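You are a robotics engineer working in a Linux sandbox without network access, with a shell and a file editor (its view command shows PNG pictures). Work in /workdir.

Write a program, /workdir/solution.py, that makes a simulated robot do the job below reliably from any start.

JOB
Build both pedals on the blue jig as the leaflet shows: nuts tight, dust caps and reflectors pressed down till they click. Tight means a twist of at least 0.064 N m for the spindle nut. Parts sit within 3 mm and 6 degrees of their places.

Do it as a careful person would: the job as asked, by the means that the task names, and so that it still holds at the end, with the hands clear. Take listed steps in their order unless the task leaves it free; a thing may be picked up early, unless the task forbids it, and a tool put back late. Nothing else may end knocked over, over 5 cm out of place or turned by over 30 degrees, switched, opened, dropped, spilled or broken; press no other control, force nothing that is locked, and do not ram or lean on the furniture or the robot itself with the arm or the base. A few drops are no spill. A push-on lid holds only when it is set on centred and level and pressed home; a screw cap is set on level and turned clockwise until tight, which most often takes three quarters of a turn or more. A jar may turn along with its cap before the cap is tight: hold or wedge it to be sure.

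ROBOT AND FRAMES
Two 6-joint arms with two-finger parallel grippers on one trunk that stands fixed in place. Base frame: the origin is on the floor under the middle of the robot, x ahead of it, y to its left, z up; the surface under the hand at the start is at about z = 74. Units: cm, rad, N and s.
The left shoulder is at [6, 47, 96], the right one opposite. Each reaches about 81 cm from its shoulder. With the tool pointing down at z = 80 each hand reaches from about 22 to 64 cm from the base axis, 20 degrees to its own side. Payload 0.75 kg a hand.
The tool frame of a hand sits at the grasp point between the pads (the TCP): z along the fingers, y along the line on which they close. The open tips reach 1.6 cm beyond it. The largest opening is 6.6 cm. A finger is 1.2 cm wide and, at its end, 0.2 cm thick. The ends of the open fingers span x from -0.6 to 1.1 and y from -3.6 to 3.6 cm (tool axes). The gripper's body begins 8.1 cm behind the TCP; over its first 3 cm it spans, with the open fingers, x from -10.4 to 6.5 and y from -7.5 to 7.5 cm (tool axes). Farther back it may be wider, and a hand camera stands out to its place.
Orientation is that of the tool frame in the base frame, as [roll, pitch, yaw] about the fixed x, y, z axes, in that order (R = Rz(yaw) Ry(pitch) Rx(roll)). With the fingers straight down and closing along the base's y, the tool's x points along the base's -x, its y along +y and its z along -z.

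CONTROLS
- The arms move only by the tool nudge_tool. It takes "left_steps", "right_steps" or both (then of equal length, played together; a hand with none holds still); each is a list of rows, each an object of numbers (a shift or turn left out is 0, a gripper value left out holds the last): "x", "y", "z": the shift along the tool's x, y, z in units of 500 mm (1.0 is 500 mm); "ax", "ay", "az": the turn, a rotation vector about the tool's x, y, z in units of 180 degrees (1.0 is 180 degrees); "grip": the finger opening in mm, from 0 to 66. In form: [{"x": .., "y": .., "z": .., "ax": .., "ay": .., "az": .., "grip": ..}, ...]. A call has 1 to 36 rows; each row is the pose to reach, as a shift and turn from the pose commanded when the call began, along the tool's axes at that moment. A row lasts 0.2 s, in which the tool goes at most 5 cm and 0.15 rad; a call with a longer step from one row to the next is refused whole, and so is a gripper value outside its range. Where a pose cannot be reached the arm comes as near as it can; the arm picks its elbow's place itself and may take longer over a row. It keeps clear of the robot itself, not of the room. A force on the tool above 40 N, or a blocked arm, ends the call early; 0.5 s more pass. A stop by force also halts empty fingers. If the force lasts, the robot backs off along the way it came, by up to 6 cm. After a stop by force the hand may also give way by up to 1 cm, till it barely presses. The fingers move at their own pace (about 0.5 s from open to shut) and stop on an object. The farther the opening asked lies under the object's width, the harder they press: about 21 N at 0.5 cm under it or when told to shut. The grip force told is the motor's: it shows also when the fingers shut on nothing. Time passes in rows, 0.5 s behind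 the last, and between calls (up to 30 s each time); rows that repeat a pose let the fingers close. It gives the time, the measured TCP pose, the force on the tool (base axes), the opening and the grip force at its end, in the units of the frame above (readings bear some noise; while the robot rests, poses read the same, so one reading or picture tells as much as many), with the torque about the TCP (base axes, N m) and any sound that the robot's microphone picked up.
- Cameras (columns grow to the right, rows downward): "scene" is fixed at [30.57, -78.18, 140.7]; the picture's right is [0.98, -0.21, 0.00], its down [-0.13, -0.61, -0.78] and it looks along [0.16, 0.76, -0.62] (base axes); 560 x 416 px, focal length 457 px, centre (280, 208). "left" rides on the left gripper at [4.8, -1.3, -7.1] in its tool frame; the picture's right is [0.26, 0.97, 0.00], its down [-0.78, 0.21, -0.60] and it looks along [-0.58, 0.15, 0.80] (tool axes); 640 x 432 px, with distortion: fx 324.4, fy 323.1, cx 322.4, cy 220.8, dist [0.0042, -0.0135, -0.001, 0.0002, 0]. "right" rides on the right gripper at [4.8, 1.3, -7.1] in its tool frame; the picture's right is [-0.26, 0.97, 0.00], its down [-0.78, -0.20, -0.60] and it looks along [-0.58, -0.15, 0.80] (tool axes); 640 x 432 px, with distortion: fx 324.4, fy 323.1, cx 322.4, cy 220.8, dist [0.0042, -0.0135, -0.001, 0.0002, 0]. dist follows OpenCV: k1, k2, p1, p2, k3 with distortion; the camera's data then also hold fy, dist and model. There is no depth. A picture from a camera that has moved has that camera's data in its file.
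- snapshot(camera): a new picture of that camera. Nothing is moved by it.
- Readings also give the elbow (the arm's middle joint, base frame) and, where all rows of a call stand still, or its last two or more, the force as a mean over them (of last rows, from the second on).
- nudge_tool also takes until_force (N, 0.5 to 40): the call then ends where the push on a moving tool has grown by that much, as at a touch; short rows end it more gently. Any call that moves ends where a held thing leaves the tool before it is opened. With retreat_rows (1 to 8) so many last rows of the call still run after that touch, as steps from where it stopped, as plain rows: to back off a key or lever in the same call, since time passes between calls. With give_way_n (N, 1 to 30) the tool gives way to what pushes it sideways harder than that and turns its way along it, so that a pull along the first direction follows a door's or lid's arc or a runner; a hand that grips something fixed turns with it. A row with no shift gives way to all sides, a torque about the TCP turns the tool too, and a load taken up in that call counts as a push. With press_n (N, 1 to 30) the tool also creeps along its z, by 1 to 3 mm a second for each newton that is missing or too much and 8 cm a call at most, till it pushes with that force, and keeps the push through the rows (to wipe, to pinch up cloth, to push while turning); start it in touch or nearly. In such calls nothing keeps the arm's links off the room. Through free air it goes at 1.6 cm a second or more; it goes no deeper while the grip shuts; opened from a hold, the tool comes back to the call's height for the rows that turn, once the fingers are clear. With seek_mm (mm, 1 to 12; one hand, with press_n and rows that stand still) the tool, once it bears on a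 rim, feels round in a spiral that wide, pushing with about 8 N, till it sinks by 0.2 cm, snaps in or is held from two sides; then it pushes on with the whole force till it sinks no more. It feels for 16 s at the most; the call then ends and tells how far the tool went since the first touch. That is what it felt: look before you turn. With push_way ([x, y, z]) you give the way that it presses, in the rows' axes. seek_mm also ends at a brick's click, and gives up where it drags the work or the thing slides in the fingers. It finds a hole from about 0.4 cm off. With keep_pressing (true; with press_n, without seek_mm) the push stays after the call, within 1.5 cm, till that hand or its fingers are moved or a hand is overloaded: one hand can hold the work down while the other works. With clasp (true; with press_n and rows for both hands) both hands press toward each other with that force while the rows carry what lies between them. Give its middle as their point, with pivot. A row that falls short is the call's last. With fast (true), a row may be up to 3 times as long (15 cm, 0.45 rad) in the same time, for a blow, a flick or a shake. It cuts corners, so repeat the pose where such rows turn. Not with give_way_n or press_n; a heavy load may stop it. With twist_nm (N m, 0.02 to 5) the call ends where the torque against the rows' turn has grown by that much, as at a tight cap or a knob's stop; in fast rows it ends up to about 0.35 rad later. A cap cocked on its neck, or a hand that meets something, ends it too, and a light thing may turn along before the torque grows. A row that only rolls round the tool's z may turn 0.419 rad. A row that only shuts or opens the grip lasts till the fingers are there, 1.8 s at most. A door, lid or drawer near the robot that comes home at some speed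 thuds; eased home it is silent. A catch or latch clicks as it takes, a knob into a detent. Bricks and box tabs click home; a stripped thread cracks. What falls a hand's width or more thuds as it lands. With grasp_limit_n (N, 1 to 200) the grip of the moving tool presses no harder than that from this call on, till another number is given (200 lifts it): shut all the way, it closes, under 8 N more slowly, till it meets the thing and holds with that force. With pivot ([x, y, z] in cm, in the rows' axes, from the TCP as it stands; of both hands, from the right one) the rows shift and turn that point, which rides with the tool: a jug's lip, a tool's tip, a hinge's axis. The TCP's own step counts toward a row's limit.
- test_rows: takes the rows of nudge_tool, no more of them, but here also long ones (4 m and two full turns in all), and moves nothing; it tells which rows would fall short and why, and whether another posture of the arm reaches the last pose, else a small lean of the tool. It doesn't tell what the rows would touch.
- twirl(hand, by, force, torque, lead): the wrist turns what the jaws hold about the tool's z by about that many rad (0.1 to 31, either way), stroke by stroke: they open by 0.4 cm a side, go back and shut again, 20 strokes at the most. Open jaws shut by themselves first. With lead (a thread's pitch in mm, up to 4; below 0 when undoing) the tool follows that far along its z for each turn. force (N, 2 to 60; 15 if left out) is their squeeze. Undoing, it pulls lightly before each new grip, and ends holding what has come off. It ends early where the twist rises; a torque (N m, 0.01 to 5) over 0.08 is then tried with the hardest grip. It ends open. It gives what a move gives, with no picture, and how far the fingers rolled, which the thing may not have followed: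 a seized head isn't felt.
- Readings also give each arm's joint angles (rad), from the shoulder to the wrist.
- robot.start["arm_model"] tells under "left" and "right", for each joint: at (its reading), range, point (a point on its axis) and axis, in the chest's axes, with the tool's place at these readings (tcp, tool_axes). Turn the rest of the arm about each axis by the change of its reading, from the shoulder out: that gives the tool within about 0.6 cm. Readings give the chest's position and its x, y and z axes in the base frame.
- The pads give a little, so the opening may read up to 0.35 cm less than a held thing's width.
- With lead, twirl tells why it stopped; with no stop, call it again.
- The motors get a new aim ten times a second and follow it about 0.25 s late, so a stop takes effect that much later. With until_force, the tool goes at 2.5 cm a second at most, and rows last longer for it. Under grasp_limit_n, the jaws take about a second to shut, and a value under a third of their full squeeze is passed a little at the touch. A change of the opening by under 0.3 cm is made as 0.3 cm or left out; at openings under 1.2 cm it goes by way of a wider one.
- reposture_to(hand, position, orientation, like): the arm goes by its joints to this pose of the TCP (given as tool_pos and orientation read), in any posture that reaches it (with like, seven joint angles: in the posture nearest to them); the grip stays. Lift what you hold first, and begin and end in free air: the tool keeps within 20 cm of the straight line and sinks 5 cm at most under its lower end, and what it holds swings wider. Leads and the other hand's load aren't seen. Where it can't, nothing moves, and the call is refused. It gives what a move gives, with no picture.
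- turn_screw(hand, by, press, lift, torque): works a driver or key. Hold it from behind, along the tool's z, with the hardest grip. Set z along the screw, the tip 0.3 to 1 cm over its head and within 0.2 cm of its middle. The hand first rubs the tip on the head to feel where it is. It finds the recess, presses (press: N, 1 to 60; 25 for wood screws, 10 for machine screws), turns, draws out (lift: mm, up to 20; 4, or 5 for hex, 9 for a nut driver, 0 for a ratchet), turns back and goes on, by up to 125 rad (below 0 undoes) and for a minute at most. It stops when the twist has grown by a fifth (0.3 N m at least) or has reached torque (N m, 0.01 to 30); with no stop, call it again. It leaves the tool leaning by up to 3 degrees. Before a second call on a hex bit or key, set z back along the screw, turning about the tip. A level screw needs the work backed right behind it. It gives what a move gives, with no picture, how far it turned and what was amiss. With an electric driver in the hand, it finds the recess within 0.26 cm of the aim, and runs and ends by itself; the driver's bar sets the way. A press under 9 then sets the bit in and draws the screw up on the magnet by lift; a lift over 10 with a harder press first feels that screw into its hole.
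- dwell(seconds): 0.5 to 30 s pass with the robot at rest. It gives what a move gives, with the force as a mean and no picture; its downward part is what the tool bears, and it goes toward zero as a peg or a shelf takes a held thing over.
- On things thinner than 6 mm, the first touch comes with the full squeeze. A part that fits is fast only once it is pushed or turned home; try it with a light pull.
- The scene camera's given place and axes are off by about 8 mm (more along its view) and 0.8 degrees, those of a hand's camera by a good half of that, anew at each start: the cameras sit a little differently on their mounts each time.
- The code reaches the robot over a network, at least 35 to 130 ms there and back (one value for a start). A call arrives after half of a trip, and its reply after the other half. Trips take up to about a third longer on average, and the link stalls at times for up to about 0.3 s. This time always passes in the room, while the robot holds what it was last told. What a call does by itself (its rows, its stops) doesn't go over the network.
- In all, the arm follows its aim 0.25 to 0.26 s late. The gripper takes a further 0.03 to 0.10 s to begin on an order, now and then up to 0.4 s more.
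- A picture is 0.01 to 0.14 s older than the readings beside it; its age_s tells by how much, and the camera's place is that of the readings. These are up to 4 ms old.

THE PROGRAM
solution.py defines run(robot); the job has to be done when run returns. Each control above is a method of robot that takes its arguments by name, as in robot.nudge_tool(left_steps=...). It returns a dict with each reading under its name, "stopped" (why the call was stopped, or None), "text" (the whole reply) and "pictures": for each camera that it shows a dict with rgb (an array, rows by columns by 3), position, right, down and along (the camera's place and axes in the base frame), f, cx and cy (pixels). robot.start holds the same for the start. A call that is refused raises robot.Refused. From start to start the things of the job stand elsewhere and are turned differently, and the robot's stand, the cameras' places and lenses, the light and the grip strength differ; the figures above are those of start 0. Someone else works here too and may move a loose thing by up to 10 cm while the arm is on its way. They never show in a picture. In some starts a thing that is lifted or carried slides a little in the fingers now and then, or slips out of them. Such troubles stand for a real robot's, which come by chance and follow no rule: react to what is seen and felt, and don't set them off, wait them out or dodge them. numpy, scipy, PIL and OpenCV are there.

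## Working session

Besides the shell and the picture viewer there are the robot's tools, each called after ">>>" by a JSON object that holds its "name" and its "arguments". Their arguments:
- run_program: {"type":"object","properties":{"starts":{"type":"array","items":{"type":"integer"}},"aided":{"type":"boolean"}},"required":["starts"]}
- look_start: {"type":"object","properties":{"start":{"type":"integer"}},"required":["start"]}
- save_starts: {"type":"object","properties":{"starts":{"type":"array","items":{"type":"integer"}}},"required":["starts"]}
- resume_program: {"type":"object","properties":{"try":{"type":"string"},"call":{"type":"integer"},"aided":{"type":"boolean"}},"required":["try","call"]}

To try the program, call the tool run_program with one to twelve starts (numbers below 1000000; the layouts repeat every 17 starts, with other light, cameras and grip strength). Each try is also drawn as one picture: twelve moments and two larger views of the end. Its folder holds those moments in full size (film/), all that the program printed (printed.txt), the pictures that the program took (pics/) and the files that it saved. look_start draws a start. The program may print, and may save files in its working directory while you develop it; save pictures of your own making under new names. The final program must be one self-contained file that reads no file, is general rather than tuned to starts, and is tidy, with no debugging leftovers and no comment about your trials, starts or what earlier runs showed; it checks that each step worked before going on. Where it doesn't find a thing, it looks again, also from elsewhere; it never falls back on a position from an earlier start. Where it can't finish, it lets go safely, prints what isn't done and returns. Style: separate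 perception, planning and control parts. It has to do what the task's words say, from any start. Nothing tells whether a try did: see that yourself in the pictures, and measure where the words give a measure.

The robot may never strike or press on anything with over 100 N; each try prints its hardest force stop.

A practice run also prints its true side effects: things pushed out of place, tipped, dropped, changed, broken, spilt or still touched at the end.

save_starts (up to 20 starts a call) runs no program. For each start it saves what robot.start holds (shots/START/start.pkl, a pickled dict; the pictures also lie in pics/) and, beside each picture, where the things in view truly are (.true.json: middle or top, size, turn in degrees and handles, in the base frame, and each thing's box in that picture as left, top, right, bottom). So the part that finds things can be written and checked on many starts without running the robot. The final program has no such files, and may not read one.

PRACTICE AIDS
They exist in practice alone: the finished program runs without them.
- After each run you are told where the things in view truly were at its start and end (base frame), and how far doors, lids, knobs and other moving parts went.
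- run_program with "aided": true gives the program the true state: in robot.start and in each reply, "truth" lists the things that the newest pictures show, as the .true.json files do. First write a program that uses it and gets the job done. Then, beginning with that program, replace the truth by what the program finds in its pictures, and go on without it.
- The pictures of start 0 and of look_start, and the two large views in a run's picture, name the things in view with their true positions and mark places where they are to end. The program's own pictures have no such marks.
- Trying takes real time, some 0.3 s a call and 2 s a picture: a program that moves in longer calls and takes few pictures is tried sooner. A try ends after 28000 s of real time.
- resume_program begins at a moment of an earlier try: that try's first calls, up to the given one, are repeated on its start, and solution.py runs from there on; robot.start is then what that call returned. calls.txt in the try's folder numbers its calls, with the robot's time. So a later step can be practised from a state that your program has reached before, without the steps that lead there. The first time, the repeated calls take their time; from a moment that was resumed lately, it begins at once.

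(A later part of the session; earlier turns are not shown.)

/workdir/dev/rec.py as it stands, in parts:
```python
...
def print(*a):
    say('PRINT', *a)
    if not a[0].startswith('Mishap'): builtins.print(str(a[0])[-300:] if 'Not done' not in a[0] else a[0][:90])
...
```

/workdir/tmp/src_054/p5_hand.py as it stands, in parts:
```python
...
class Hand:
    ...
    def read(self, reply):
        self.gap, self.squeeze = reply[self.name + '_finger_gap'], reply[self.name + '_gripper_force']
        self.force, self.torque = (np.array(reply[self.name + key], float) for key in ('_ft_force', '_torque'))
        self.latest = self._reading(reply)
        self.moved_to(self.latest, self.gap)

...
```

```bash
cd /workdir; cat dev/vs.py; cat dev/ms.sh; cat dev/base.py
```

```text
"""vs.py RUN cols scale [S/][r]N[:x,y,w,h] ...   (S/ switches to another start; 'r' = no overlay; N snaps to the nearest earlier picture)"""
import sys, cv2, numpy as np, glob, os
if os.path.exists('/workdir/tmp/a.png'): os.remove('/workdir/tmp/a.png')
run = sorted(glob.glob(f'/workdir/runs/{sys.argv[1]}' + ('' if 'start' in sys.argv[1] else '*')))[-1]; cols, sc = int(sys.argv[2]), float(sys.argv[3]); ims = []; crop = None
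for a in sys.argv[4:]:
    if '/' in a: s, a = a.split('/'); run = run.split('_start')[0] + '_start' + s
    n, *c = a.split(':'); crop = list(map(int, c[0].split(','))) if c and c[0] else None if c else crop
    k = max(int(os.path.basename(f)[:-4]) for f in glob.glob(run + '/v/*.npy') if int(os.path.basename(f)[:-4]) <= int(n.lstrip('r')))
    im = cv2.imread(f"{run}/v/{k}.jpg"); im = ((im / 255.) ** .72 * 255).astype(np.uint8); x, y, w, h = crop or (0, 0, 640, 432)
    im = cv2.resize(im[y:y + h, x:x + w], None, fx=sc, fy=sc, interpolation=cv2.INTER_CUBIC if sc > 1 else cv2.INTER_AREA)
    if n[0] != 'r':
        for p in np.load(f'{run}/v/{k}.npy'): cv2.circle(im, tuple((((p - [x, y] + .5) * sc - .5) * 16).clip(-9e4, 9e4).astype(int).tolist()), 10 if sc > 1 else 6, (0, 255, 255), -1, cv2.LINE_AA, 4)
    cv2.putText(im, str(k), (3, 13), 0, .45, (0, 0, 255), 1, 16); ims.append(im)
h, w = max(i.shape[0] for i in ims), max(i.shape[1] for i in ims)
W = np.zeros((h * ((len(ims) + cols - 1) // cols), w * cols, 3), np.uint8)
for j, im in enumerate(ims): W[j // cols * h:j // cols * h + im.shape[0], j % cols * w:j % cols * w + im.shape[1]] = im
cv2.imwrite('/workdir/tmp/a.png', W)
#!/bin/sh
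# ms.sh RUN_startK [n] : condensed story
grep -E "MISHAP|STOP|DROP|FIND|leads|flats|spot|plan|END|Traceback|PICK|INSERT|SET_DOWN|heard" runs/$1/log.txt | grep -v "^#27 spot\|neither hand" | sed 's/pt \[//; s/ skew//; s/ way//; s/array(//g; s/\[(.*//; s/  */ /g; s/spindle/sp/' | awk '/ plan /{p=$0; next} /PICK|INSERT|SET_DOWN/{print p " " $2; next} {print}' | cut -c1-150 | head -${2:-40}
import sys, os, pickle, glob, time
os.makedirs('/workdir/tmp/base', exist_ok=True); os.chdir('/workdir/tmp/base')
exec(compile(''.join(open(f).read() for f in sorted(glob.glob('/workdir/src/p*.py'))) + open('/workdir/dev/rec.py').read(), 'all.py', 'exec'))
from builtins import print
class _R:
    class Refused(Exception): pass
    start = None
REC = Recorder(_R())
def at(run, start, call):
    ks = sorted(int(os.path.basename(f)[:-4]) for f in glob.glob(f'/workdir/runs/{run}_start{start}/ck/*.pkl'))
    return restore(f'/workdir/runs/{run}_start{start}/ck/{max(k for k in ks if k <= call)}.pkl', REC)
```

```bash
cd /workdir; cat src/p0_head.py src/p2_things.py
```

```text
"""Builds two platform pedals on the blue jig, in the order of the leaflet.

Perception fits solid models of the things to the edges in the pictures and keeps their poses,
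with the errors of arms and cameras, in one Kalman filter. Planning picks grasps that the arms
reach without touching anything else. Control brings the soft arms to those poses.
Lengths are in cm, angles in rad, forces in N.
"""
import collections
import contextlib
import functools
import itertools
import math

import cv2
import numpy as np
from scipy.spatial import ConvexHull
from scipy.spatial.distance import cdist
from scipy.spatial.transform import Rotation

# ======================================================================================
# Geometry
# ======================================================================================

DEG = math.pi / 180
EX, EY, EZ = np.eye(3)


def turn(vector):
    """The rotation matrix of a rotation vector."""
    return cv2.Rodrigues(np.asarray(vector, float))[0]


def turn_vector(matrix):
    return Rotation.from_matrix(matrix).as_rotvec()


def rx(angle):
    return turn(EX * angle)


def ry(angle):
    return turn(EY * angle)


def rz(angle):
    return turn(EZ * angle)


def pose(position=(0, 0, 0), axes=None):
    result = np.eye(4)
    result[:3, 3] = position
    if axes is not None:
        result[:3, :3] = axes
    return result


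def inverse(frame):
    return pose(-frame[:3, :3].T @ frame[:3, 3], frame[:3, :3].T)


def apply(frame, points):
    return np.asarray(points, float) @ frame[:3, :3].T + frame[:3, 3]


def shifted(frame, shift):
    return pose(frame[:3, 3] + shift, frame[:3, :3])


def skew(v):
    return np.array([[0, -v[2], v[1]], [v[2], 0, -v[0]], [-v[1], v[0], 0]])


def unit(v):
    return v / np.maximum(np.linalg.norm(v, axis=-1, keepdims=True), 1e-12)


def wrap(angle, period=2 * math.pi):
    return (angle + period / 2) % period - period / 2


def angle_between(a, b):
    return math.acos(np.clip(unit(a) @ unit(b), -1, 1))


def twist_about(point, axes=np.eye(3)):
    """Maps a shift of a point and a turn about it, both along axes, to a twist about the origin."""
    return np.block([[axes, skew(point) @ axes], [np.zeros((3, 3)), axes]])


TABLE = 74.0
TRAY_HEIGHT = 1.4
JIG_TOP = 3.1
SOCKET_Y = 6.8
SOCKET_FLOOR = 1.2
PEG_HEIGHT = 0.9
SPINDLE_LENGTH = 12.6
SHOULDER_RADIUS = 0.88
HALF_FLAT = 31.5 * DEG
FRAME_TOP = 8.31
CHANNEL_X = 4.3
REFLECTOR_LENGTH = 6.2
WASHER_RADIUS = 0.8
NUT_HOME = 11.67
NUT_PITCH = 0.125
CAP_HEIGHT = 2.0
FINGER_TIP = 1.6

# Where the left tray holds its parts, from the middle of its row of rings; the right one mirrors it.
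TRAY_PLACES = {'spindle': (15.2, -8.7, 0), 'seal': (0, -8.7, PEG_HEIGHT), 'inner bearing': (0, -2.9, PEG_HEIGHT),
               'outer bearing': (0, 2.9, PEG_HEIGHT), 'washer': (0, 8.7, PEG_HEIGHT), 'nut': (7.2, -8.7, PEG_HEIGHT),
               'reflector 1': (7.2, 3.1, 0), 'reflector 2': (7.2, 8.9, 0)}


def tray_shape(side):
    solids = [box((-3.47, 19.42), (-12.34 * side, 12.56 * side), (-TRAY_HEIGHT, 0), 'wood'),
              cylinder(1.7, (0, 0.37), 'white', (15.26, 4.32 * side)),
              cylinder(0.5, (0, 2.4), 'white', (15.26, 4.32 * side), 8)]
    for name, (x, y, z) in TRAY_PLACES.items():
        y *= side
        if z:
            solids.append(cylinder(0.6, (0, z - 0.01), 'steel', (x, y), 8))
        else:
            half_x, half_y, top = (1.3, 1.4, 1.5) if name == 'spindle' else (1.1, 0.7, 1.4)
            solids.append(box((x - half_x, x + half_x), (y - half_y, y + half_y), (0, top), 'wood'))
    return Shape(solids, outlined=2)


def jig_shape():
    """The plate, the block, its sockets and screws, and last the place of its lettering."""
    solids = [box(3.59, 10.81, (0, 0.5), 'plate'), box(1.83, 9.2, (0.5, JIG_TOP), 'jig')]
    for end in (-1, 1):
        solids.append(box(0.77, (end * SOCKET_Y - 0.89, end * SOCKET_Y + 0.89), (1, JIG_TOP + 0.003), 'socket'))
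        solids += [cylinder(0.44, (0.1, 0.56), 'screw', (x, end * 10.01), 12) for x in (-2.81, 2.81)]
    return Shape(solids + [box(0.8, 3.6, (1, JIG_TOP + 0.003), 'jig')], outlined=len(solids))


def leaflet_shape():
    """The leaning card, from the middle of its foot."""
    corners = [(x + back, y, z) for x, z in ((0, 0), (15, 26)) for y in (-21.2, 21.2) for back in (0, 0.4)]
    return Shape([(np.array(corners, float), 'white')])


def body_shape():
    """The pedal body, with its barrel along z and its channels at the ends of x.
    The barrel is a little short, so that the bearing in its bore shows."""
    solids = [cylinder(1.28, (0, 1.55), 'green'), cylinder((1.28, 0.91), (1.55, 2.6), 'green'),
              cylinder(0.91, (2.6, 6.4), 'green'), cylinder((0.91, 1.03), (6.4, 7.25), 'green'),
              cylinder(1.03, (7.25, 8.7), 'green'), cylinder(0.87, (8.3, 8.703), 'bore')]
    for end in (-1, 1):
        for x, y, z in (((1.03, 4), 0.99, (7.48, FRAME_TOP)), ((1.03, 4), 0.99, (0.69, 1.47)),
                        ((0.9, 3.5), 0.28, (4.11, 4.87)), ((3.45, 4), 0.99, (1.47, 7.48)),
                        ((4, 4.75), 0.75, (1.45, 2)), ((4, 4.75), (0.75, 0.99), (1.45, FRAME_TOP)),
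                        ((4, 4.75), (-0.75, -0.99), (1.45, FRAME_TOP)), ((4.6, 4.75), (0.56, 0.75), (2, FRAME_TOP)),
                        ((4.6, 4.75), (-0.56, -0.75), (2, FRAME_TOP))):
            solids.append(box(end * np.array(x), y, z, 'green'))
    return Shape(solids)


def finger_shape(side):
    """One finger in the tool's axes, with the gap shut; its wedge gives edges and its root only hides."""
    wedge = [(x, y, FINGER_TIP) for x in (-0.17, 0.82) for y in (0, 0.18)]
    wedge += [(-1.79, 0.44, -3), (-1.79, 2.18, -3), (1.32, 0.44, -3), (1.74, 2.18, -3)]
    root = [(-1.6, 0.42, -2.4), (1.6, 0.42, -2.4), (-1.6, 2.0, -2.4), (1.7, 2.1, -2.4), (2.6, 0.5, -3.2),
            (2.7, 2.9, -3.2), (0, 3.4, -4), (2.7, 0.8, -8), (2.7, 3.6, -8), (-3.4, 0.8, -8), (-3.4, 3.6, -8)]
    return Shape([(np.array(points) * [1, side, 1], 'finger') for points in (wedge, root)], outlined=1)


def spindle_shape():
    """The spindle, foot down. Its shoulder is round, with a flat toward each end of x."""
    arcs = [(*rz(angle)[:2, 0] * end * SHOULDER_RADIUS, z)
            for angle in np.linspace(HALF_FLAT, math.pi - HALF_FLAT, 9) for end in (1, -1) for z in (1.2, 2.05)]
    return Shape([cylinder(0.69, (0, 1.2), 'shiny'), (np.array(arcs), 'nut'), cylinder(1.05, (2.05, 2.35), 'shiny'),
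                  cylinder(0.59, (2.35, 3.3), 'shiny'), cylinder((0.59, 0.36), (3.3, 10), 'shiny'),
                  cylinder(0.36, (10, 11.4), 'shiny'), cylinder(0.36, (11.4, SPINDLE_LENGTH), 'steel')])


SHAPES = {
    'spindle': spindle_shape(),
    'seal': ring_shape(0.3, 0.6, (1.08, 'black')),
    'inner bearing': ring_shape(0.5, 0.6, (1.07, 'steel'), (0.93, 'blue'), (0.73, 'steel')),
    'outer bearing': ring_shape(0.5, 0.39, (0.81, 'steel'), (0.67, 'red'), (0.52, 'steel')),
    'washer': ring_shape(0.2, 0.4, (WASHER_RADIUS, 'brass')),
    'nut': ring_shape(0.6, 0.43, (0.74, 'nut'), sides=6),
    'cap': Shape([cylinder(1.29, (0, 1.62), 'black'), cylinder((1.29, 1.09), (1.62, CAP_HEIGHT), 'black'),
                  cylinder(1.03, (-0.003, 1.8), 'hollow')], outlined=2, bore='blind'),
    'reflector': Shape([box(0.21, 0.64, (0, 5.6), 'orange'), box(0.22, 0.66, (5.6, REFLECTOR_LENGTH), 'black')]),
    'body': body_shape()}

# The least turn about z, in degrees, after which a part looks the same; the others are round.
PERIODS = {'spindle': 180, 'nut': 60, 'reflector': 180, 'body': 180}

# How a part rests steadily on a level top, and how else it may land there.
UPRIGHT, INVERTED, LYING, LYING_TURNED = np.eye(3), ry(math.pi), ry(90 * DEG), ry(90 * DEG) @ rz(90 * DEG)
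RESTS = {kind: [UPRIGHT] for kind in SHAPES} | {'spindle': [ry(93.7 * DEG), UPRIGHT], 'reflector': [LYING],
                                                'cap': [UPRIGHT, INVERTED, LYING]}
LANDINGS = {kind: [LYING] for kind in SHAPES} | {'spindle': [], 'reflector': [LYING_TURNED, UPRIGHT], 'cap': [],
                                                 'body': [ry(1 * DEG) @ LYING_TURNED, LYING, INVERTED]}


def resting(shape, axes, spot):
    """The pose in which a shape with some axes has its middle over a spot and touches the spot's level."""
    middle = axes @ shape.middle
    return pose(spot - [middle[0], middle[1], (shape.points @ axes[2]).min()], axes)


def flipped(shape, place):
    """The pose of a shape that is turned end for end about its middle."""
    axes = place[:3, :3]
    pivot = EZ if abs(axes[2, 2]) < 0.1 else axes[:, np.argmax(np.abs(axes[2, :2]))]
    return pose(apply(place, shape.middle), turn(math.pi * pivot) @ axes) @ pose(-shape.middle)
```

```bash
cd /workdir; sed -n 1,400p runs/054_start178/log.txt | grep -n "nut" | head -n 5; awk '/^#5[0-9][0-9] |^#[6-9][0-9][0-9] /' runs/054_start178/log.txt | cut -c1-170 | sed -n 1,20p; python dev/vs.py 054_start178 3 1.6 r607:200,100,280,260 r758 r816 r866 r909 r956
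```

```text
#502   settled [ 0.1  -0.6  -0.79] F [ 2.7 -0.1 -2.1]
#503   grip 0 gap 1.43 N 29.7 Fz 0.7 tz -0.01
#505   track washer 0.89/85 (array([ 0.15, -0.01,  1.33]), array([ 75.56, 129.59,  22.64]))
#505   look right tray 0.95/119
#505 plan 0.2 right final pt [0.  0.  0.1] skew 0 way 0 az 111 lean -34 at [ 37.9 -42.4  79.9] -> az 79 lean -33 at [ 53.2 -16.4  88.5]
#505 INSERT right
#507   track washer 0.85/72 (array([ 0.16, -0.01,  1.34]), array([ 75.45, 130.07,  22.42]))
#507   track body 0.70/194 body built [ 53.4 -15.5  82.2] tilt 0 yaw 91
#507   look right jig 0.96/420 tray 0.93/37 tray 0.80/59
#509   track washer 0.87/75 (array([ 0.16, -0.01,  1.33]), array([ 75.5 , 130.45,  22.29]))
#509   look right jig 0.85/604 tray 0.91/29 tray 0.80/62
#511   track washer 0.82/66 (array([ 0.16, -0.  ,  1.33]), array([ 75.66, 130.83,  22.08]))
#511   track body 0.71/225 body built [ 53.4 -15.5  82.2] tilt 0 yaw 91
#511   look right jig 0.92/351 tray 0.86/19 tray 0.74/65
#511  feel [-0.54  0.7 ] h 13.08 up -0.01 F [-2.  -0.7  1.1]
#513  sunk to 12.06 F [-0.3 -0.2  1.5]
#514   track washer 0.87/77 (array([ 0.16, -0.01,  1.33]), array([ 75.75, 130.88,  22.07]))
#514   track body 0.65/265 body built [ 53.4 -15.5  82.2] tilt 0 yaw 91
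#514   look right jig 0.86/261 tray 0.62/5 tray 0.81/59
#514  feel [0.82 0.32] h 12.15 up -0.02 F [-0.3 -0.2  1.5]
```

View /workdir/tmp/a.png

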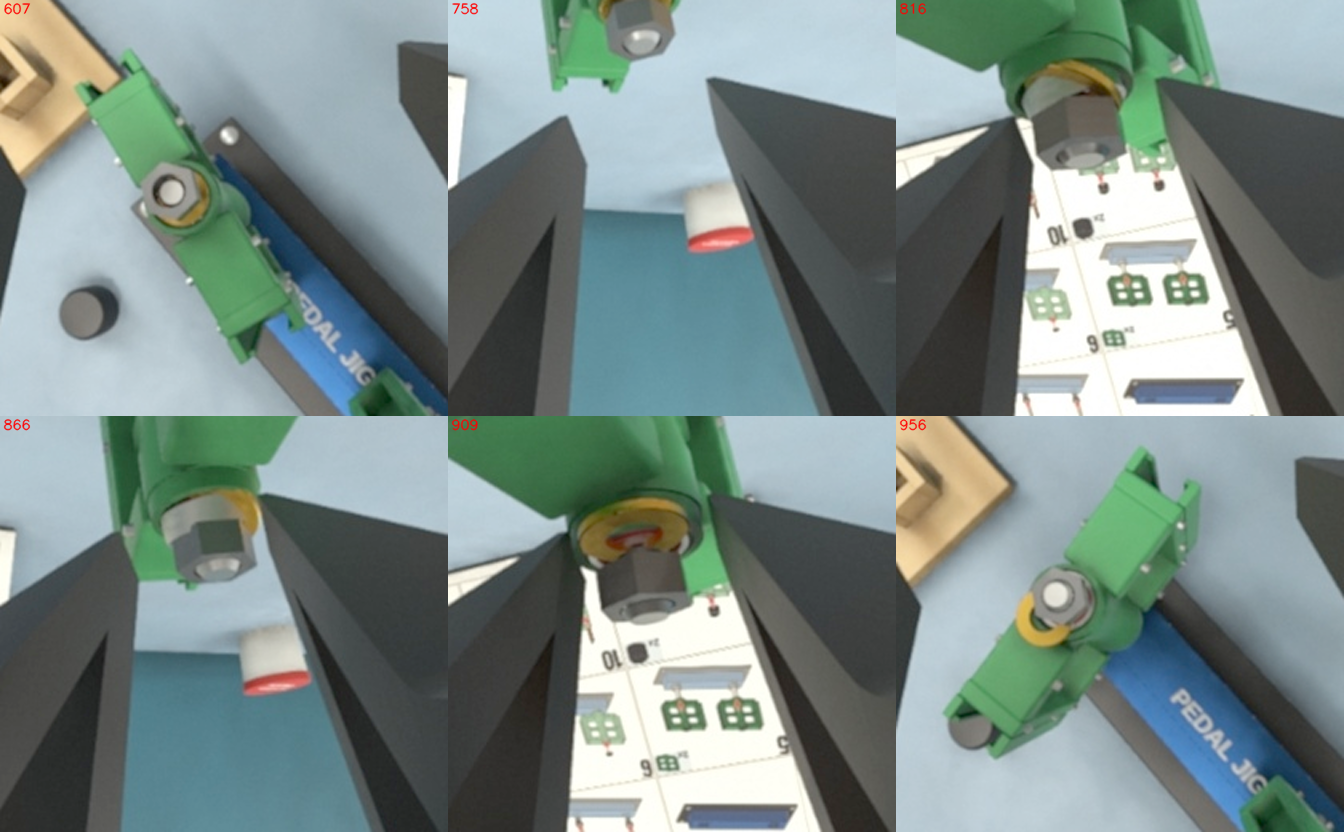

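```bash
cd /workdir; awk '{n=substr($1,2)+0} n>=560 && n<=960' runs/054_start178/log.txt | grep -E "grip 0|settled|track nut|washer|screw|SCREW|MISHAP|stroke" | cut -c1-130 | awk 'NR<=170'
```

```text
#561 SCREW right
#570   settled [-1.16  0.92 -2.88] F [-3.1 -3.1  0.3]
#571   grip 0 gap 1.39 N 17.1 Fz 0.7 tz 0.02
#572  stroke free from 48 n 1
#575   settled [-0.47  1.32  0.11] F [-3.2 -3.7  0.3]
#576   grip 0 gap 1.24 N 17.0 Fz 1.4 tz -0.01
#577  stroke free from 48 n 2
#579   settled [0.47 0.46 0.87] F [-4.8 -2.8  0.2]
#580   grip 0 gap 1.33 N 18.6 Fz 1.3 tz -0.01
#581  stroke free from 48 n 3
#584   settled [ 0.56  0.2  -0.62] F [-4.  -4.1  0.1]
#585   grip 0 gap 1.34 N 17.6 Fz 0.2 tz -0.01
#586  stroke free from 48 n 4
#593   settled [ 1.69 -3.02  0.55] F [ 1.8  1.4 -2.9]
#594   grip 0 gap 1.26 N 17.4 Fz 0.0 tz 0.05
#595  stroke free from 48 n 5
#601   settled [-0.35  0.36 -0.4 ] F [-0.9  0.3 -2. ]
#602   grip 0 gap 1.26 N 16.4 Fz 0.3 tz 0.03
#603  stroke free from 48 n 6
#607 washer [ 0.02 -0.02]
#607 SCREW right
#613   settled [-0.12  1.06  0.03] F [-4.4 -3.1  0.1]
#614   grip 0 gap 1.33 N 18.4 Fz -0.1 tz 0.01
#615  stroke free from 48 n 7
#621   settled [ 0.9  -0.12  0.82] F [ 0.3  0.4 -3.4]
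#622   grip 0 gap 1.33 N 18.7 Fz 0.2 tz 0.04
#623  stroke free from 48 n 8
#626   settled [-0.25  1.04 -0.41] F [-4.1 -4.  -0.3]
#627   grip 0 gap 1.24 N 16.4 Fz 0.9 tz -0.04
#628  stroke free from 48 n 9
#631   settled [-0.24  0.93 -0.59] F [-4.9 -4.2 -0.9]
#632   grip 0 gap 1.33 N 18.4 Fz 0.9 tz 0.01
#633  stroke free from 48 n 10
#638   settled [-0.25  0.87 -0.73] F [-0.5  0.2 -1.8]
#639   grip 0 gap 1.26 N 16.4 Fz -0.2 tz 0.03
#640  stroke free from 48 n 11
#646   settled [-0.18  0.29 -1.22] F [ 4.2  3.8 -1.2]
#647   grip 0 gap 1.33 N 18.0 Fz 0.8 tz -0.02
#648  stroke free from 48 n 12
#652   settled [-0.16  0.47 -0.82] F [-0.3  0.7  0.6]
#653   grip 0 gap 1.33 N 18.2 Fz 1.6 tz -0.01
#654  stroke free from 48 n 13
#657   settled [-0.16  0.65 -0.  ] F [-3.6 -3.5 -0.4]
#658   grip 0 gap 1.33 N 18.1 Fz 0.0 tz 0.01
#659  stroke free from 48 n 14
#663   settled [-0.07  1.09 -0.04] F [-4.5 -3.  -0.4]
#664   grip 0 gap 1.26 N 16.1 Fz 0.1 tz -0.01
#665  stroke free from 48 n 15
#671   settled [-1.55 -0.26 -2.37] F [-0.4 -0.4 -1.7]
#672   grip 0 gap 1.26 N 15.3 Fz -0.1 tz -0.03
#673  stroke free from 48 n 16
#678   settled [-0.32 -0.49 -0.09] F [ 5.   4.7 -0.9]
#679   grip 0 gap 1.33 N 18.5 Fz -0.7 tz -0.03
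#680  stroke free from 48 n 17
#684   settled [ 0.5   0.42 -0.49] F [-4.  -4.5  0.2]
#685   grip 0 gap 1.34 N 18.1 Fz 0.0 tz 0.03
#687  stroke free from 48 n 18
#691   settled [ 0.49  0.42 -0.5 ] F [-3.8 -2.5  0.6]
#692   grip 0 gap 1.34 N 17.7 Fz 0.3 tz 0.0
#693  stroke free from 48 n 19
#699   settled [-1.23  0.3   0.23] F [ 4.5  5.  -1.6]
#700   grip 0 gap 1.34 N 18.2 Fz 0.2 tz -0.02
#701  stroke free from 48 n 20
#707   settled [-0.36 -0.75 -2.46] F [ 2.5  3.4 -1.8]
#708   grip 0 gap 1.33 N 18.0 Fz 0.1 tz 0.01
#709  stroke free from 48 n 21
#715   settled [ 1.61 -1.32 -1.36] F [ 1.9  1.5 -1.8]
#716   grip 0 gap 1.34 N 17.9 Fz 0.4 tz 0.04
#717  stroke free from 48 n 22
#720   settled [-0.11  1.26 -0.25] F [-4.  -3.4 -0.5]
#721   grip 0 gap 1.33 N 18.0 Fz 0.2 tz -0.04
#722  stroke free from 48 n 23
#724   settled [ 0.32 -0.47  0.42] F [-4.  -3.3 -0.4]
#725   grip 0 gap 1.33 N 18.5 Fz 2.1 tz 0.0
#726  stroke free from 48 n 24
#732   settled [ 0.13 -0.21 -0.76] F [ 4.1  3.1 -1.9]
#733   grip 0 gap 1.34 N 18.4 Fz -0.2 tz 0.0
#734  stroke free from 48 n 25
#737   settled [ 0.27  1.07 -0.66] F [-3.7 -3.3  0.2]
#738   grip 0 gap 1.33 N 18.3 Fz -0.2 tz 0.02
#739  stroke free from 48 n 26
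#743   settled [ 0.07  0.43 -0.12] F [-3.6 -3.1  0.7]
#744   grip 0 gap 1.33 N 17.6 Fz -0.3 tz -0.03
#745  stroke free from 48 n 27
#747   settled [-0.58  0.16  0.82] F [-3.4 -3.6 -0.1]
#748   grip 0 gap 1.33 N 18.1 Fz 0.4 tz -0.01
#749  stroke free from 48 n 28
#753   settled [ 0.6   0.31 -0.2 ] F [-3.8 -2.8  0.1]
#754   grip 0 gap 0.0 N 12.0 Fz 5.7 tz -0.03
#754  stroke lost from 48 n 28
#763   settled [0.61 0.65 0.63] F [-4.1 -2.2  0.4]
#764   grip 0 gap 1.43 N 15.8 Fz -0.3 tz 0.04
#765  stroke free from 48 n 29
#769   settled [-0.54  1.01  0.13] F [-3.9 -2.6  0.6]
#770   grip 0 gap 1.41 N 17.0 Fz 0.9 tz 0.01
#771  stroke free from 48 n 30
#774   settled [ 0.36 -0.62  0.54] F [-4.  -3.9  0.4]
#775   grip 0 gap 1.24 N 17.4 Fz 1.9 tz -0.02
#776  stroke free from 48 n 31
#779   settled [1.25 0.01 0.54] F [-2.9 -2.5  0.8]
#780   grip 0 gap 1.33 N 18.1 Fz 1.8 tz 0.01
#781  stroke free from 48 n 32
#784   settled [1.02 0.61 0.46] F [-2.9 -2.2  0.1]
#785   grip 0 gap 0.0 N 12.0 Fz 2.3 tz 0.01
#785  stroke lost from 48 n 32
#792   settled [-0.39  0.57  0.75] F [-3.6 -3.2  0.2]
#793   grip 0 gap 1.26 N 17.0 Fz 1.9 tz 0.06
#794  stroke free from 48 n 33
#796   settled [0.36 0.16 0.49] F [-4.  -2.  -0.3]
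#797   grip 0 gap 1.28 N 17.4 Fz 1.0 tz 0.08
#798  stroke free from 48 n 34
#801   settled [ 0.14 -0.35 -0.62] F [-2.7 -2.3  0.3]
#802   grip 0 gap 1.9 N 17.7 Fz 0.7 tz 0.03
#803  stroke free from 48 n 35
#809   settled [-0.3  -0.73 -2.4 ] F [ 4.1  3.6 -1.9]
#810   grip 0 gap 1.92 N 19.6 Fz -0.1 tz -0.03
#814  stroke free from 12 n 36
#817   settled [1.42 0.47 0.7 ] F [-4.  -2.7  0.8]
#818   grip 0 gap 1.67 N 17.6 Fz 1.9 tz 0.04
#821  stroke free from 48 n 37
#823   settled [0.44 0.95 0.64] F [-3.4 -3.4  1.3]
#824   grip 0 gap 1.63 N 17.2 Fz 2.3 tz 0.03
#825  stroke free from 48 n 38
#827   settled [0.39 0.49 0.85] F [-4.1 -3.7  1.4]
#828   grip 0 gap 1.33 N 18.7 Fz 4.1 tz 0.04
#829  stroke free from 48 n 39
#833   settled [ 0.76 -0.7  -0.94] F [ 3.   2.7 -2.4]
#834   grip 0 gap 1.28 N 17.1 Fz -5.0 tz 0.07
#836  stroke lost from 48 n 39
#845   settled [-0.09 -0.98  0.56] F [ 3.4  2.1 -1.9]
#846   grip 0 gap 1.34 N 18.3 Fz -0.6 tz -0.02
#848  stroke lost from 48 n 39
#857   settled [-0.07  0.01 -0.92] F [-0.2  0.3 -2.2]
#858   grip 0 gap 1.92 N 19.5 Fz -1.0 tz 0.02
#860  stroke lost from 48 n 39
#871   settled [ 1.79  0.53 -0.15] F [-3.3 -2.6  0.2]
#872   grip 0 gap 1.7 N 17.1 Fz 3.1 tz 0.03
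#873  stroke free from 48 n 40
#878   settled [-0.07 -0.14 -0.85] F [ 2.2  1.9 -2. ]
#879   grip 0 gap 1.97 N 18.7 Fz -0.1 tz -0.02
#880  stroke free from 48 n 41
#885   settled [0.12 0.88 0.59] F [ 3.1  2.6 -2. ]
#886   grip 0 gap 1.68 N 17.6 Fz -3.7 tz 0.02
#887  stroke free from 48 n 42
#893   settled [-0.6   1.06  3.69] F [-0.6 -0.8 -2.2]
#894   grip 0 gap 1.43 N 16.5 Fz -1.0 tz -0.03
#895  stroke free from 48 n 43
#898   settled [ 0.16  0.72 -0.19] F [ 3.6  1.9 -0.9]
#899   grip 0 gap 1.38 N 16.1 Fz 0.5 tz 0.05
#900  stroke free from 48 n 44
#905   settled [0.96 0.77 0.9 ] F [0.4 0.2 7.2]
#906   grip 0 gap 1.24 N 17.1 Fz 7.4 tz 0.0
#907  stroke free from 48 n 45
#912   settled [-0.2   0.66  0.59] F [-1.9  0.2 -1.1]
#913   grip 0 gap 1.1 N 19.2 Fz 0.4 tz 0.02
#914  stroke free from 48 n 46
#918   settled [ 0.04  0.5  -0.32] F [-0.7  0.7 -2.4]
#919   grip 0 gap 1.22 N 19.0 Fz -0.7 tz -0.01
#923  stroke free from 12 n 47
#929   settled [ 0.92 -0.04  2.47] F [-1.9 -2.5  1.2]
#930   grip 0 gap 1.34 N 18.2 Fz 2.1 tz 0.0
#934  stroke free from 12 n 48
#939   settled [ 0.89 -0.9  -0.82] F [ 4.5  4.  -5.2]
#940   grip 0 gap 2.19 N 15.3 Fz -5.2 tz -0.04
#952  stroke tight from 12 n 48
#958   track nut 0.69/56 nut free [ 46.7 -25.5  76.6] tilt 0 yaw 24
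#960   track nut 0.72/72 nut free [ 46.7 -25.5  76.6] tilt 0 yaw 24
```

```bash
cd /workdir; cat dev/washers.py; cat > dev/gaps.py <<'EOF'
import sys, re, glob
for run in sys.argv[1:]:
  for d in sorted(glob.glob(f'/workdir/runs/{run}_start*')):
    L = open(d + '/log.txt').read().splitlines()
    on, cur, out = False, '', []
    last = None
    for l in L:
        if ' SCREW ' in l: on = True
        m = re.search(r'grip 0 gap ([\d.]+) N [\d.]+ Fz (-?[\d.]+)', l)
        if m: last = float(m[1]), float(m[2])
        m = re.search(r'stroke (\w+)', l)
        if m and last:
            g = last[0]
            c = 'X' if g < 1.05 else 'n' if g < 1.2 else '.' if g < 1.37 else 'c' if g < 1.46 else 'w' if g < 1.75 else 'B'
            if m[1] == 'lost' and c != 'X': c = 'L'
            cur += c
            if m[1] == 'tight': out.append(cur + f' {g}'); cur = ''
    for o in out + ([cur + ' ?'] if cur else []): print(d.split('/')[-1], o)
EOF
python dev/gaps.py 050 051 054
```

```text
import sys,glob,re,cv2,numpy as np
ims=[]
for run in [r for a in sys.argv[1:] for r in sorted(glob.glob(f'/workdir/runs/{a}_start*'))]:
    L=open(run+'/log.txt').read().split('\n')
    for i,l in enumerate(L):
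        if 'stroke tight' in l:
            n=next((int(re.match(r'#(\d+)',x)[1]) for x in L[i:i+8] if ' look ' in x),None)
            if n is None: continue
            im=cv2.imread(f'{run}/v/{n}.jpg'); f=im.astype(float)+8; b,g,r=f[...,0],f[...,1],f[...,2]
            m=((r/b>1.9)&(g/b>1.5)&(r>g)&(r/g<1.5)).astype(np.float32); m[:150]=0; m[290:]=0; m[:,:250]=0; m[:,390:]=0
            y,x=np.unravel_index(np.argmax(cv2.GaussianBlur(m,(0,0),14)),m.shape)
            c=cv2.resize(((im[y-32:y+32,x-32:x+32]/255.)**.75*255).astype(np.uint8),None,fx=3,fy=3,interpolation=cv2.INTER_CUBIC)
            if c.shape[:2]!=(192,192): continue
            cv2.putText(c,f'{run[-3:]} {n}',(3,13),0,.45,(0,0,255),1,16); ims.append(c)
cols=10; W=np.zeros((192*((len(ims)+cols-1)//cols),192*cols,3),np.uint8)
for j,im in enumerate(ims): W[j//cols*192:j//cols*192+192,j%cols*192:j%cols*192+192]=im
cv2.imwrite('/workdir/tmp/a.png',W)
050_start154 .................................... 1.26
050_start154 .................................... 1.24
050_start155 ccc....cc............................. 1.32
050_start155 .......................cc............. 1.35
050_start156 ..................................ccc. 1.33
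050_start156 ...................................... 1.24
050_start157 cc................................... 1.33
050_start157 ..................................... 1.36
050_start158 ccc.................................. 1.22
050_start158 ccc.................................. 1.25
050_start159 ......c............................. 1.24
050_start159 .................................... 1.24
050_start160 cc......cc..................cc...c..... 1.22
050_start160 cc..cc.cc....cc...................cc...... 1.25
050_start161 c.................................... 1.24
050_start161 c.................................... 1.23
050_start162 cc................................... 1.33
050_start162 ..................................... 1.33
050_start163 c.................................... 1.23
050_start163 .................................... 1.25
050_start164 .......................cc.....cc...... 1.33
050_start164 ...........cc.....cc..........ccc....... 1.33
050_start165 cc.....cc............................. 1.24
050_start165 ..................................... 1.33
051_start166 cc................................... 1.24
051_start166 .................................... 1.24
051_start167 .................................... 1.25
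051_start167 .................................... 1.25
051_start168 ..............................L..... 1.24
051_start168 .................................... 1.33
051_start169 cc....cc...cc........cc.....cc..cc........ 1.32
051_start169 ..cc..............cc...cc..cc........... 1.32
051_start170 ....cc........cc..cc..........cc..cc..ccX.. 1.34
051_start170 .cc...cc...cc.....cc..cc..cc.....cc.......cc 1.38
051_start171 cc................................... 1.24
051_start171 cc..............................c.... 1.24
051_start172 cc................................... 1.25
051_start172 .................................... 1.25
051_start173 .................................... 1.25
051_start173 ...................................... 1.25
051_start174 .cc.........cc..................cc..... 1.26
051_start174 .cc...cc...cc.....cc.....cc....cc......... 1.26
051_start175 .................................... 1.25
051_start175 .................................... 1.25
051_start176 ..................................... 1.35
051_start176 ..................................... 1.32
051_start177 .................................... 1.23
051_start177 cc................................... 1.25
054_start178 c...........................Xcc..X..BBww.LLLwBwcc.n..B 2.19
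054_start178 c.................................... 1.26
054_start179 ...cc..cc........cc....cc.....cc......cc.. 1.33
054_start179 ....cc.....cc.....cc.................cc. 1.33
054_start180 cc...cc..........................cc.... 1.32
054_start180 ...................cc.....cc.......... 1.35
054_start181 ..................................... 1.33
054_start181 .................................... 1.22
054_start182 ..................................... 1.32
054_start182 ..................................... 1.24
054_start183 .................................... 1.26
054_start184 c.................................... 1.25
054_start184 .................................... 1.23
054_start185 ..............cc..cc..............cc..... 1.32
054_start185 .cc..cc...cc.....cc....................cc 1.38
054_start186 cc................................... 1.25
054_start186 .................................... 1.22
054_start187 cc................................... 1.25
054_start187 .................................... 1.25
054_start188 .................................... 1.24
054_start188 cc.........................cc......... 1.32
054_start189 .................................... 1.24
```

```bash
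cd /workdir; awk '{n=substr($1,2)+0} n>=738 && n<=822' runs/054_start178/log.txt | cut -c1-150; ls runs/054_start178/v | grep jpg | sort -n | awk -F. '$1>700 && $1<830' | tr '\n' ' '
```

```text
#738   grip 0 gap 1.33 N 18.3 Fz -0.2 tz 0.02
#738   twist -0.020 gap 1.33 Fz -0.2 z 89.22
#739   twist 0.040 gap 1.24 Fz -0.5 z 88.79
#739  stroke free from 48 n 26
#740   grip 2.3 gap 2.35 N 0.1 Fz 0.5 tz 0.04
#741   track body 0.72/647 body built [53.4 -1.9 82.2] tilt 0 yaw -146
#741   look right jig 0.80/421
#743   settled [ 0.07  0.43 -0.12] F [-3.6 -3.1  0.7]
#744   grip 0 gap 1.33 N 17.6 Fz -0.3 tz -0.03
#744   twist -0.070 gap 1.33 Fz -0.3 z 89.28
#745   twist 0.020 gap 1.26 Fz 0.2 z 88.81
#745  stroke free from 48 n 27
#746   grip 2.3 gap 2.35 N 0.1 Fz 0.1 tz 0.04
#747   settled [-0.58  0.16  0.82] F [-3.4 -3.6 -0.1]
#748   grip 0 gap 1.33 N 18.1 Fz 0.4 tz -0.01
#748   twist -0.050 gap 1.33 Fz 0.4 z 89.45
#749   twist -0.020 gap 1.24 Fz 0.8 z 88.98
#749  stroke free from 48 n 28
#750   grip 2.3 gap 2.35 N 0.1 Fz 0.9 tz -0.07
#753   settled [ 0.6   0.31 -0.2 ] F [-3.8 -2.8  0.1]
#754   grip 0 gap 0.0 N 12.0 Fz 5.7 tz -0.03
#754  stroke lost from 48 n 28
#756   grip 2.3 gap 2.3 N 0.1 Fz -0.6 tz -0.02
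#758   track body 0.79/352 body built [53.3 -2.  82.2] tilt 0 yaw -162
#758   look right jig 0.60/73 tray 0.95/148
#760   track body 0.75/399 body built [53.3 -2.  82.2] tilt 0 yaw -162
#760   look right jig 0.73/97 tray 0.95/144
#763   settled [0.61 0.65 0.63] F [-4.1 -2.2  0.4]
#764   grip 0 gap 1.43 N 15.8 Fz -0.3 tz 0.04
#764   twist 0.000 gap 1.43 Fz -0.3 z 89.18
#765   twist 0.020 gap 1.43 Fz -0.7 z 88.73
#765  stroke free from 48 n 29
#766   grip 2.3 gap 2.33 N 0.0 Fz -0.8 tz 0.04
#767   track body 0.58/529 body built [53.4 -2.  82.2] tilt 0 yaw -166
#767   look right jig 0.80/438
#769   settled [-0.54  1.01  0.13] F [-3.9 -2.6  0.6]
#770   grip 0 gap 1.41 N 17.0 Fz 0.9 tz 0.01
#770   twist -0.030 gap 1.41 Fz 0.9 z 89.13
#771   twist 0.040 gap 1.26 Fz -0.1 z 88.78
#771  stroke free from 48 n 30
#772   grip 2.3 gap 2.24 N 0.1 Fz 1.7 tz -0.05
#774   settled [ 0.36 -0.62  0.54] F [-4.  -3.9  0.4]
#775   grip 0 gap 1.24 N 17.4 Fz 1.9 tz -0.02
#775   twist -0.065 gap 1.24 Fz 1.9 z 89.17
#776   twist 0.035 gap 1.24 Fz -0.3 z 88.75
#776  stroke free from 48 n 31
#777   grip 2.3 gap 2.35 N 0.0 Fz -0.3 tz 0.0
#779   settled [1.25 0.01 0.54] F [-2.9 -2.5  0.8]
#780   grip 0 gap 1.33 N 18.1 Fz 1.8 tz 0.01
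#780   twist -0.040 gap 1.33 Fz 1.8 z 89.18
#781   twist 0.000 gap 1.26 Fz 1.0 z 88.73
#781  stroke free from 48 n 32
#782   grip 2.3 gap 2.35 N 0.0 Fz 0.1 tz -0.01
#784   settled [1.02 0.61 0.46] F [-2.9 -2.2  0.1]
#785   grip 0 gap 0.0 N 12.0 Fz 2.3 tz 0.01
#785  stroke lost from 48 n 32
#787   grip 2.3 gap 2.3 N 0.1 Fz -1.5 tz 0.0
#789   track body 0.75/371 body built [53.4 -1.9 82.2] tilt 0 yaw -160
#789   look right jig 0.70/71 tray 0.97/150
#791   track body 0.73/378 body built [53.4 -1.9 82.2] tilt 0 yaw -160
#791   look right jig 0.69/77 tray 0.95/147
#792   settled [-0.39  0.57  0.75] F [-3.6 -3.2  0.2]
#793   grip 0 gap 1.26 N 17.0 Fz 1.9 tz 0.06
#793   twist 0.010 gap 1.26 Fz 1.9 z 89.47
#794   twist 0.020 gap 1.24 Fz 2.3 z 88.95
#794  stroke free from 48 n 33
#795   grip 2.3 gap 2.35 N 0.1 Fz 0.4 tz -0.02
#796   settled [0.36 0.16 0.49] F [-4.  -2.  -0.3]
#797   grip 0 gap 1.28 N 17.4 Fz 1.0 tz 0.08
#797   twist 0.030 gap 1.28 Fz 1.0 z 89.15
#798   twist 0.020 gap 1.24 Fz 1.5 z 88.79
#798  stroke free from 48 n 34
#799   grip 2.3 gap 2.35 N 0.0 Fz 1.3 tz -0.02
#801   settled [ 0.14 -0.35 -0.62] F [-2.7 -2.3  0.3]
#802   grip 0 gap 1.9 N 17.7 Fz 0.7 tz 0.03
#802   twist -0.020 gap 1.9 Fz 0.7 z 88.91
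#803   twist -0.020 gap 1.28 Fz 1.3 z 88.65
#803  stroke free from 48 n 35
#804   grip 2.3 gap 2.28 N 0.1 Fz -0.1 tz 0.08
#809   settled [-0.3  -0.73 -2.4 ] F [ 4.1  3.6 -1.9]
#810   grip 0 gap 1.92 N 19.6 Fz -0.1 tz -0.03
#810   twist -0.080 gap 1.92 Fz -0.1 z 88.79
#811   twist -0.060 gap 1.8 Fz 0.9 z 88.84
#812   twist -0.100 gap 1.34 Fz 1.1 z 88.99
#813   twist -0.010 gap 1.22 Fz 0.4 z 88.85
#814   twist 0.030 gap 1.24 Fz 1.8 z 88.71
#814  stroke free from 12 n 36
#815   grip 2.3 gap 2.35 N 0.1 Fz -0.4 tz 0.04
#816   track body 0.60/615 body built [53.4 -1.9 82.2] tilt 0 yaw -154
#816   look right jig 0.77/411
#817   settled [1.42 0.47 0.7 ] F [-4.  -2.7  0.8]
#818   grip 0 gap 1.67 N 17.6 Fz 1.9 tz 0.04
#818   twist -0.010 gap 1.67 Fz 1.9 z 89.16
#821   twist 0.020 gap 1.24 Fz 3.2 z 88.88
#821  stroke free from 48 n 37
#822   grip 2.3 gap 2.35 N 0.1 Fz 1.0 tz -0.11
719.jpg 741.jpg 758.jpg 760.jpg 767.jpg 789.jpg 791.jpg 816.jpg 
```

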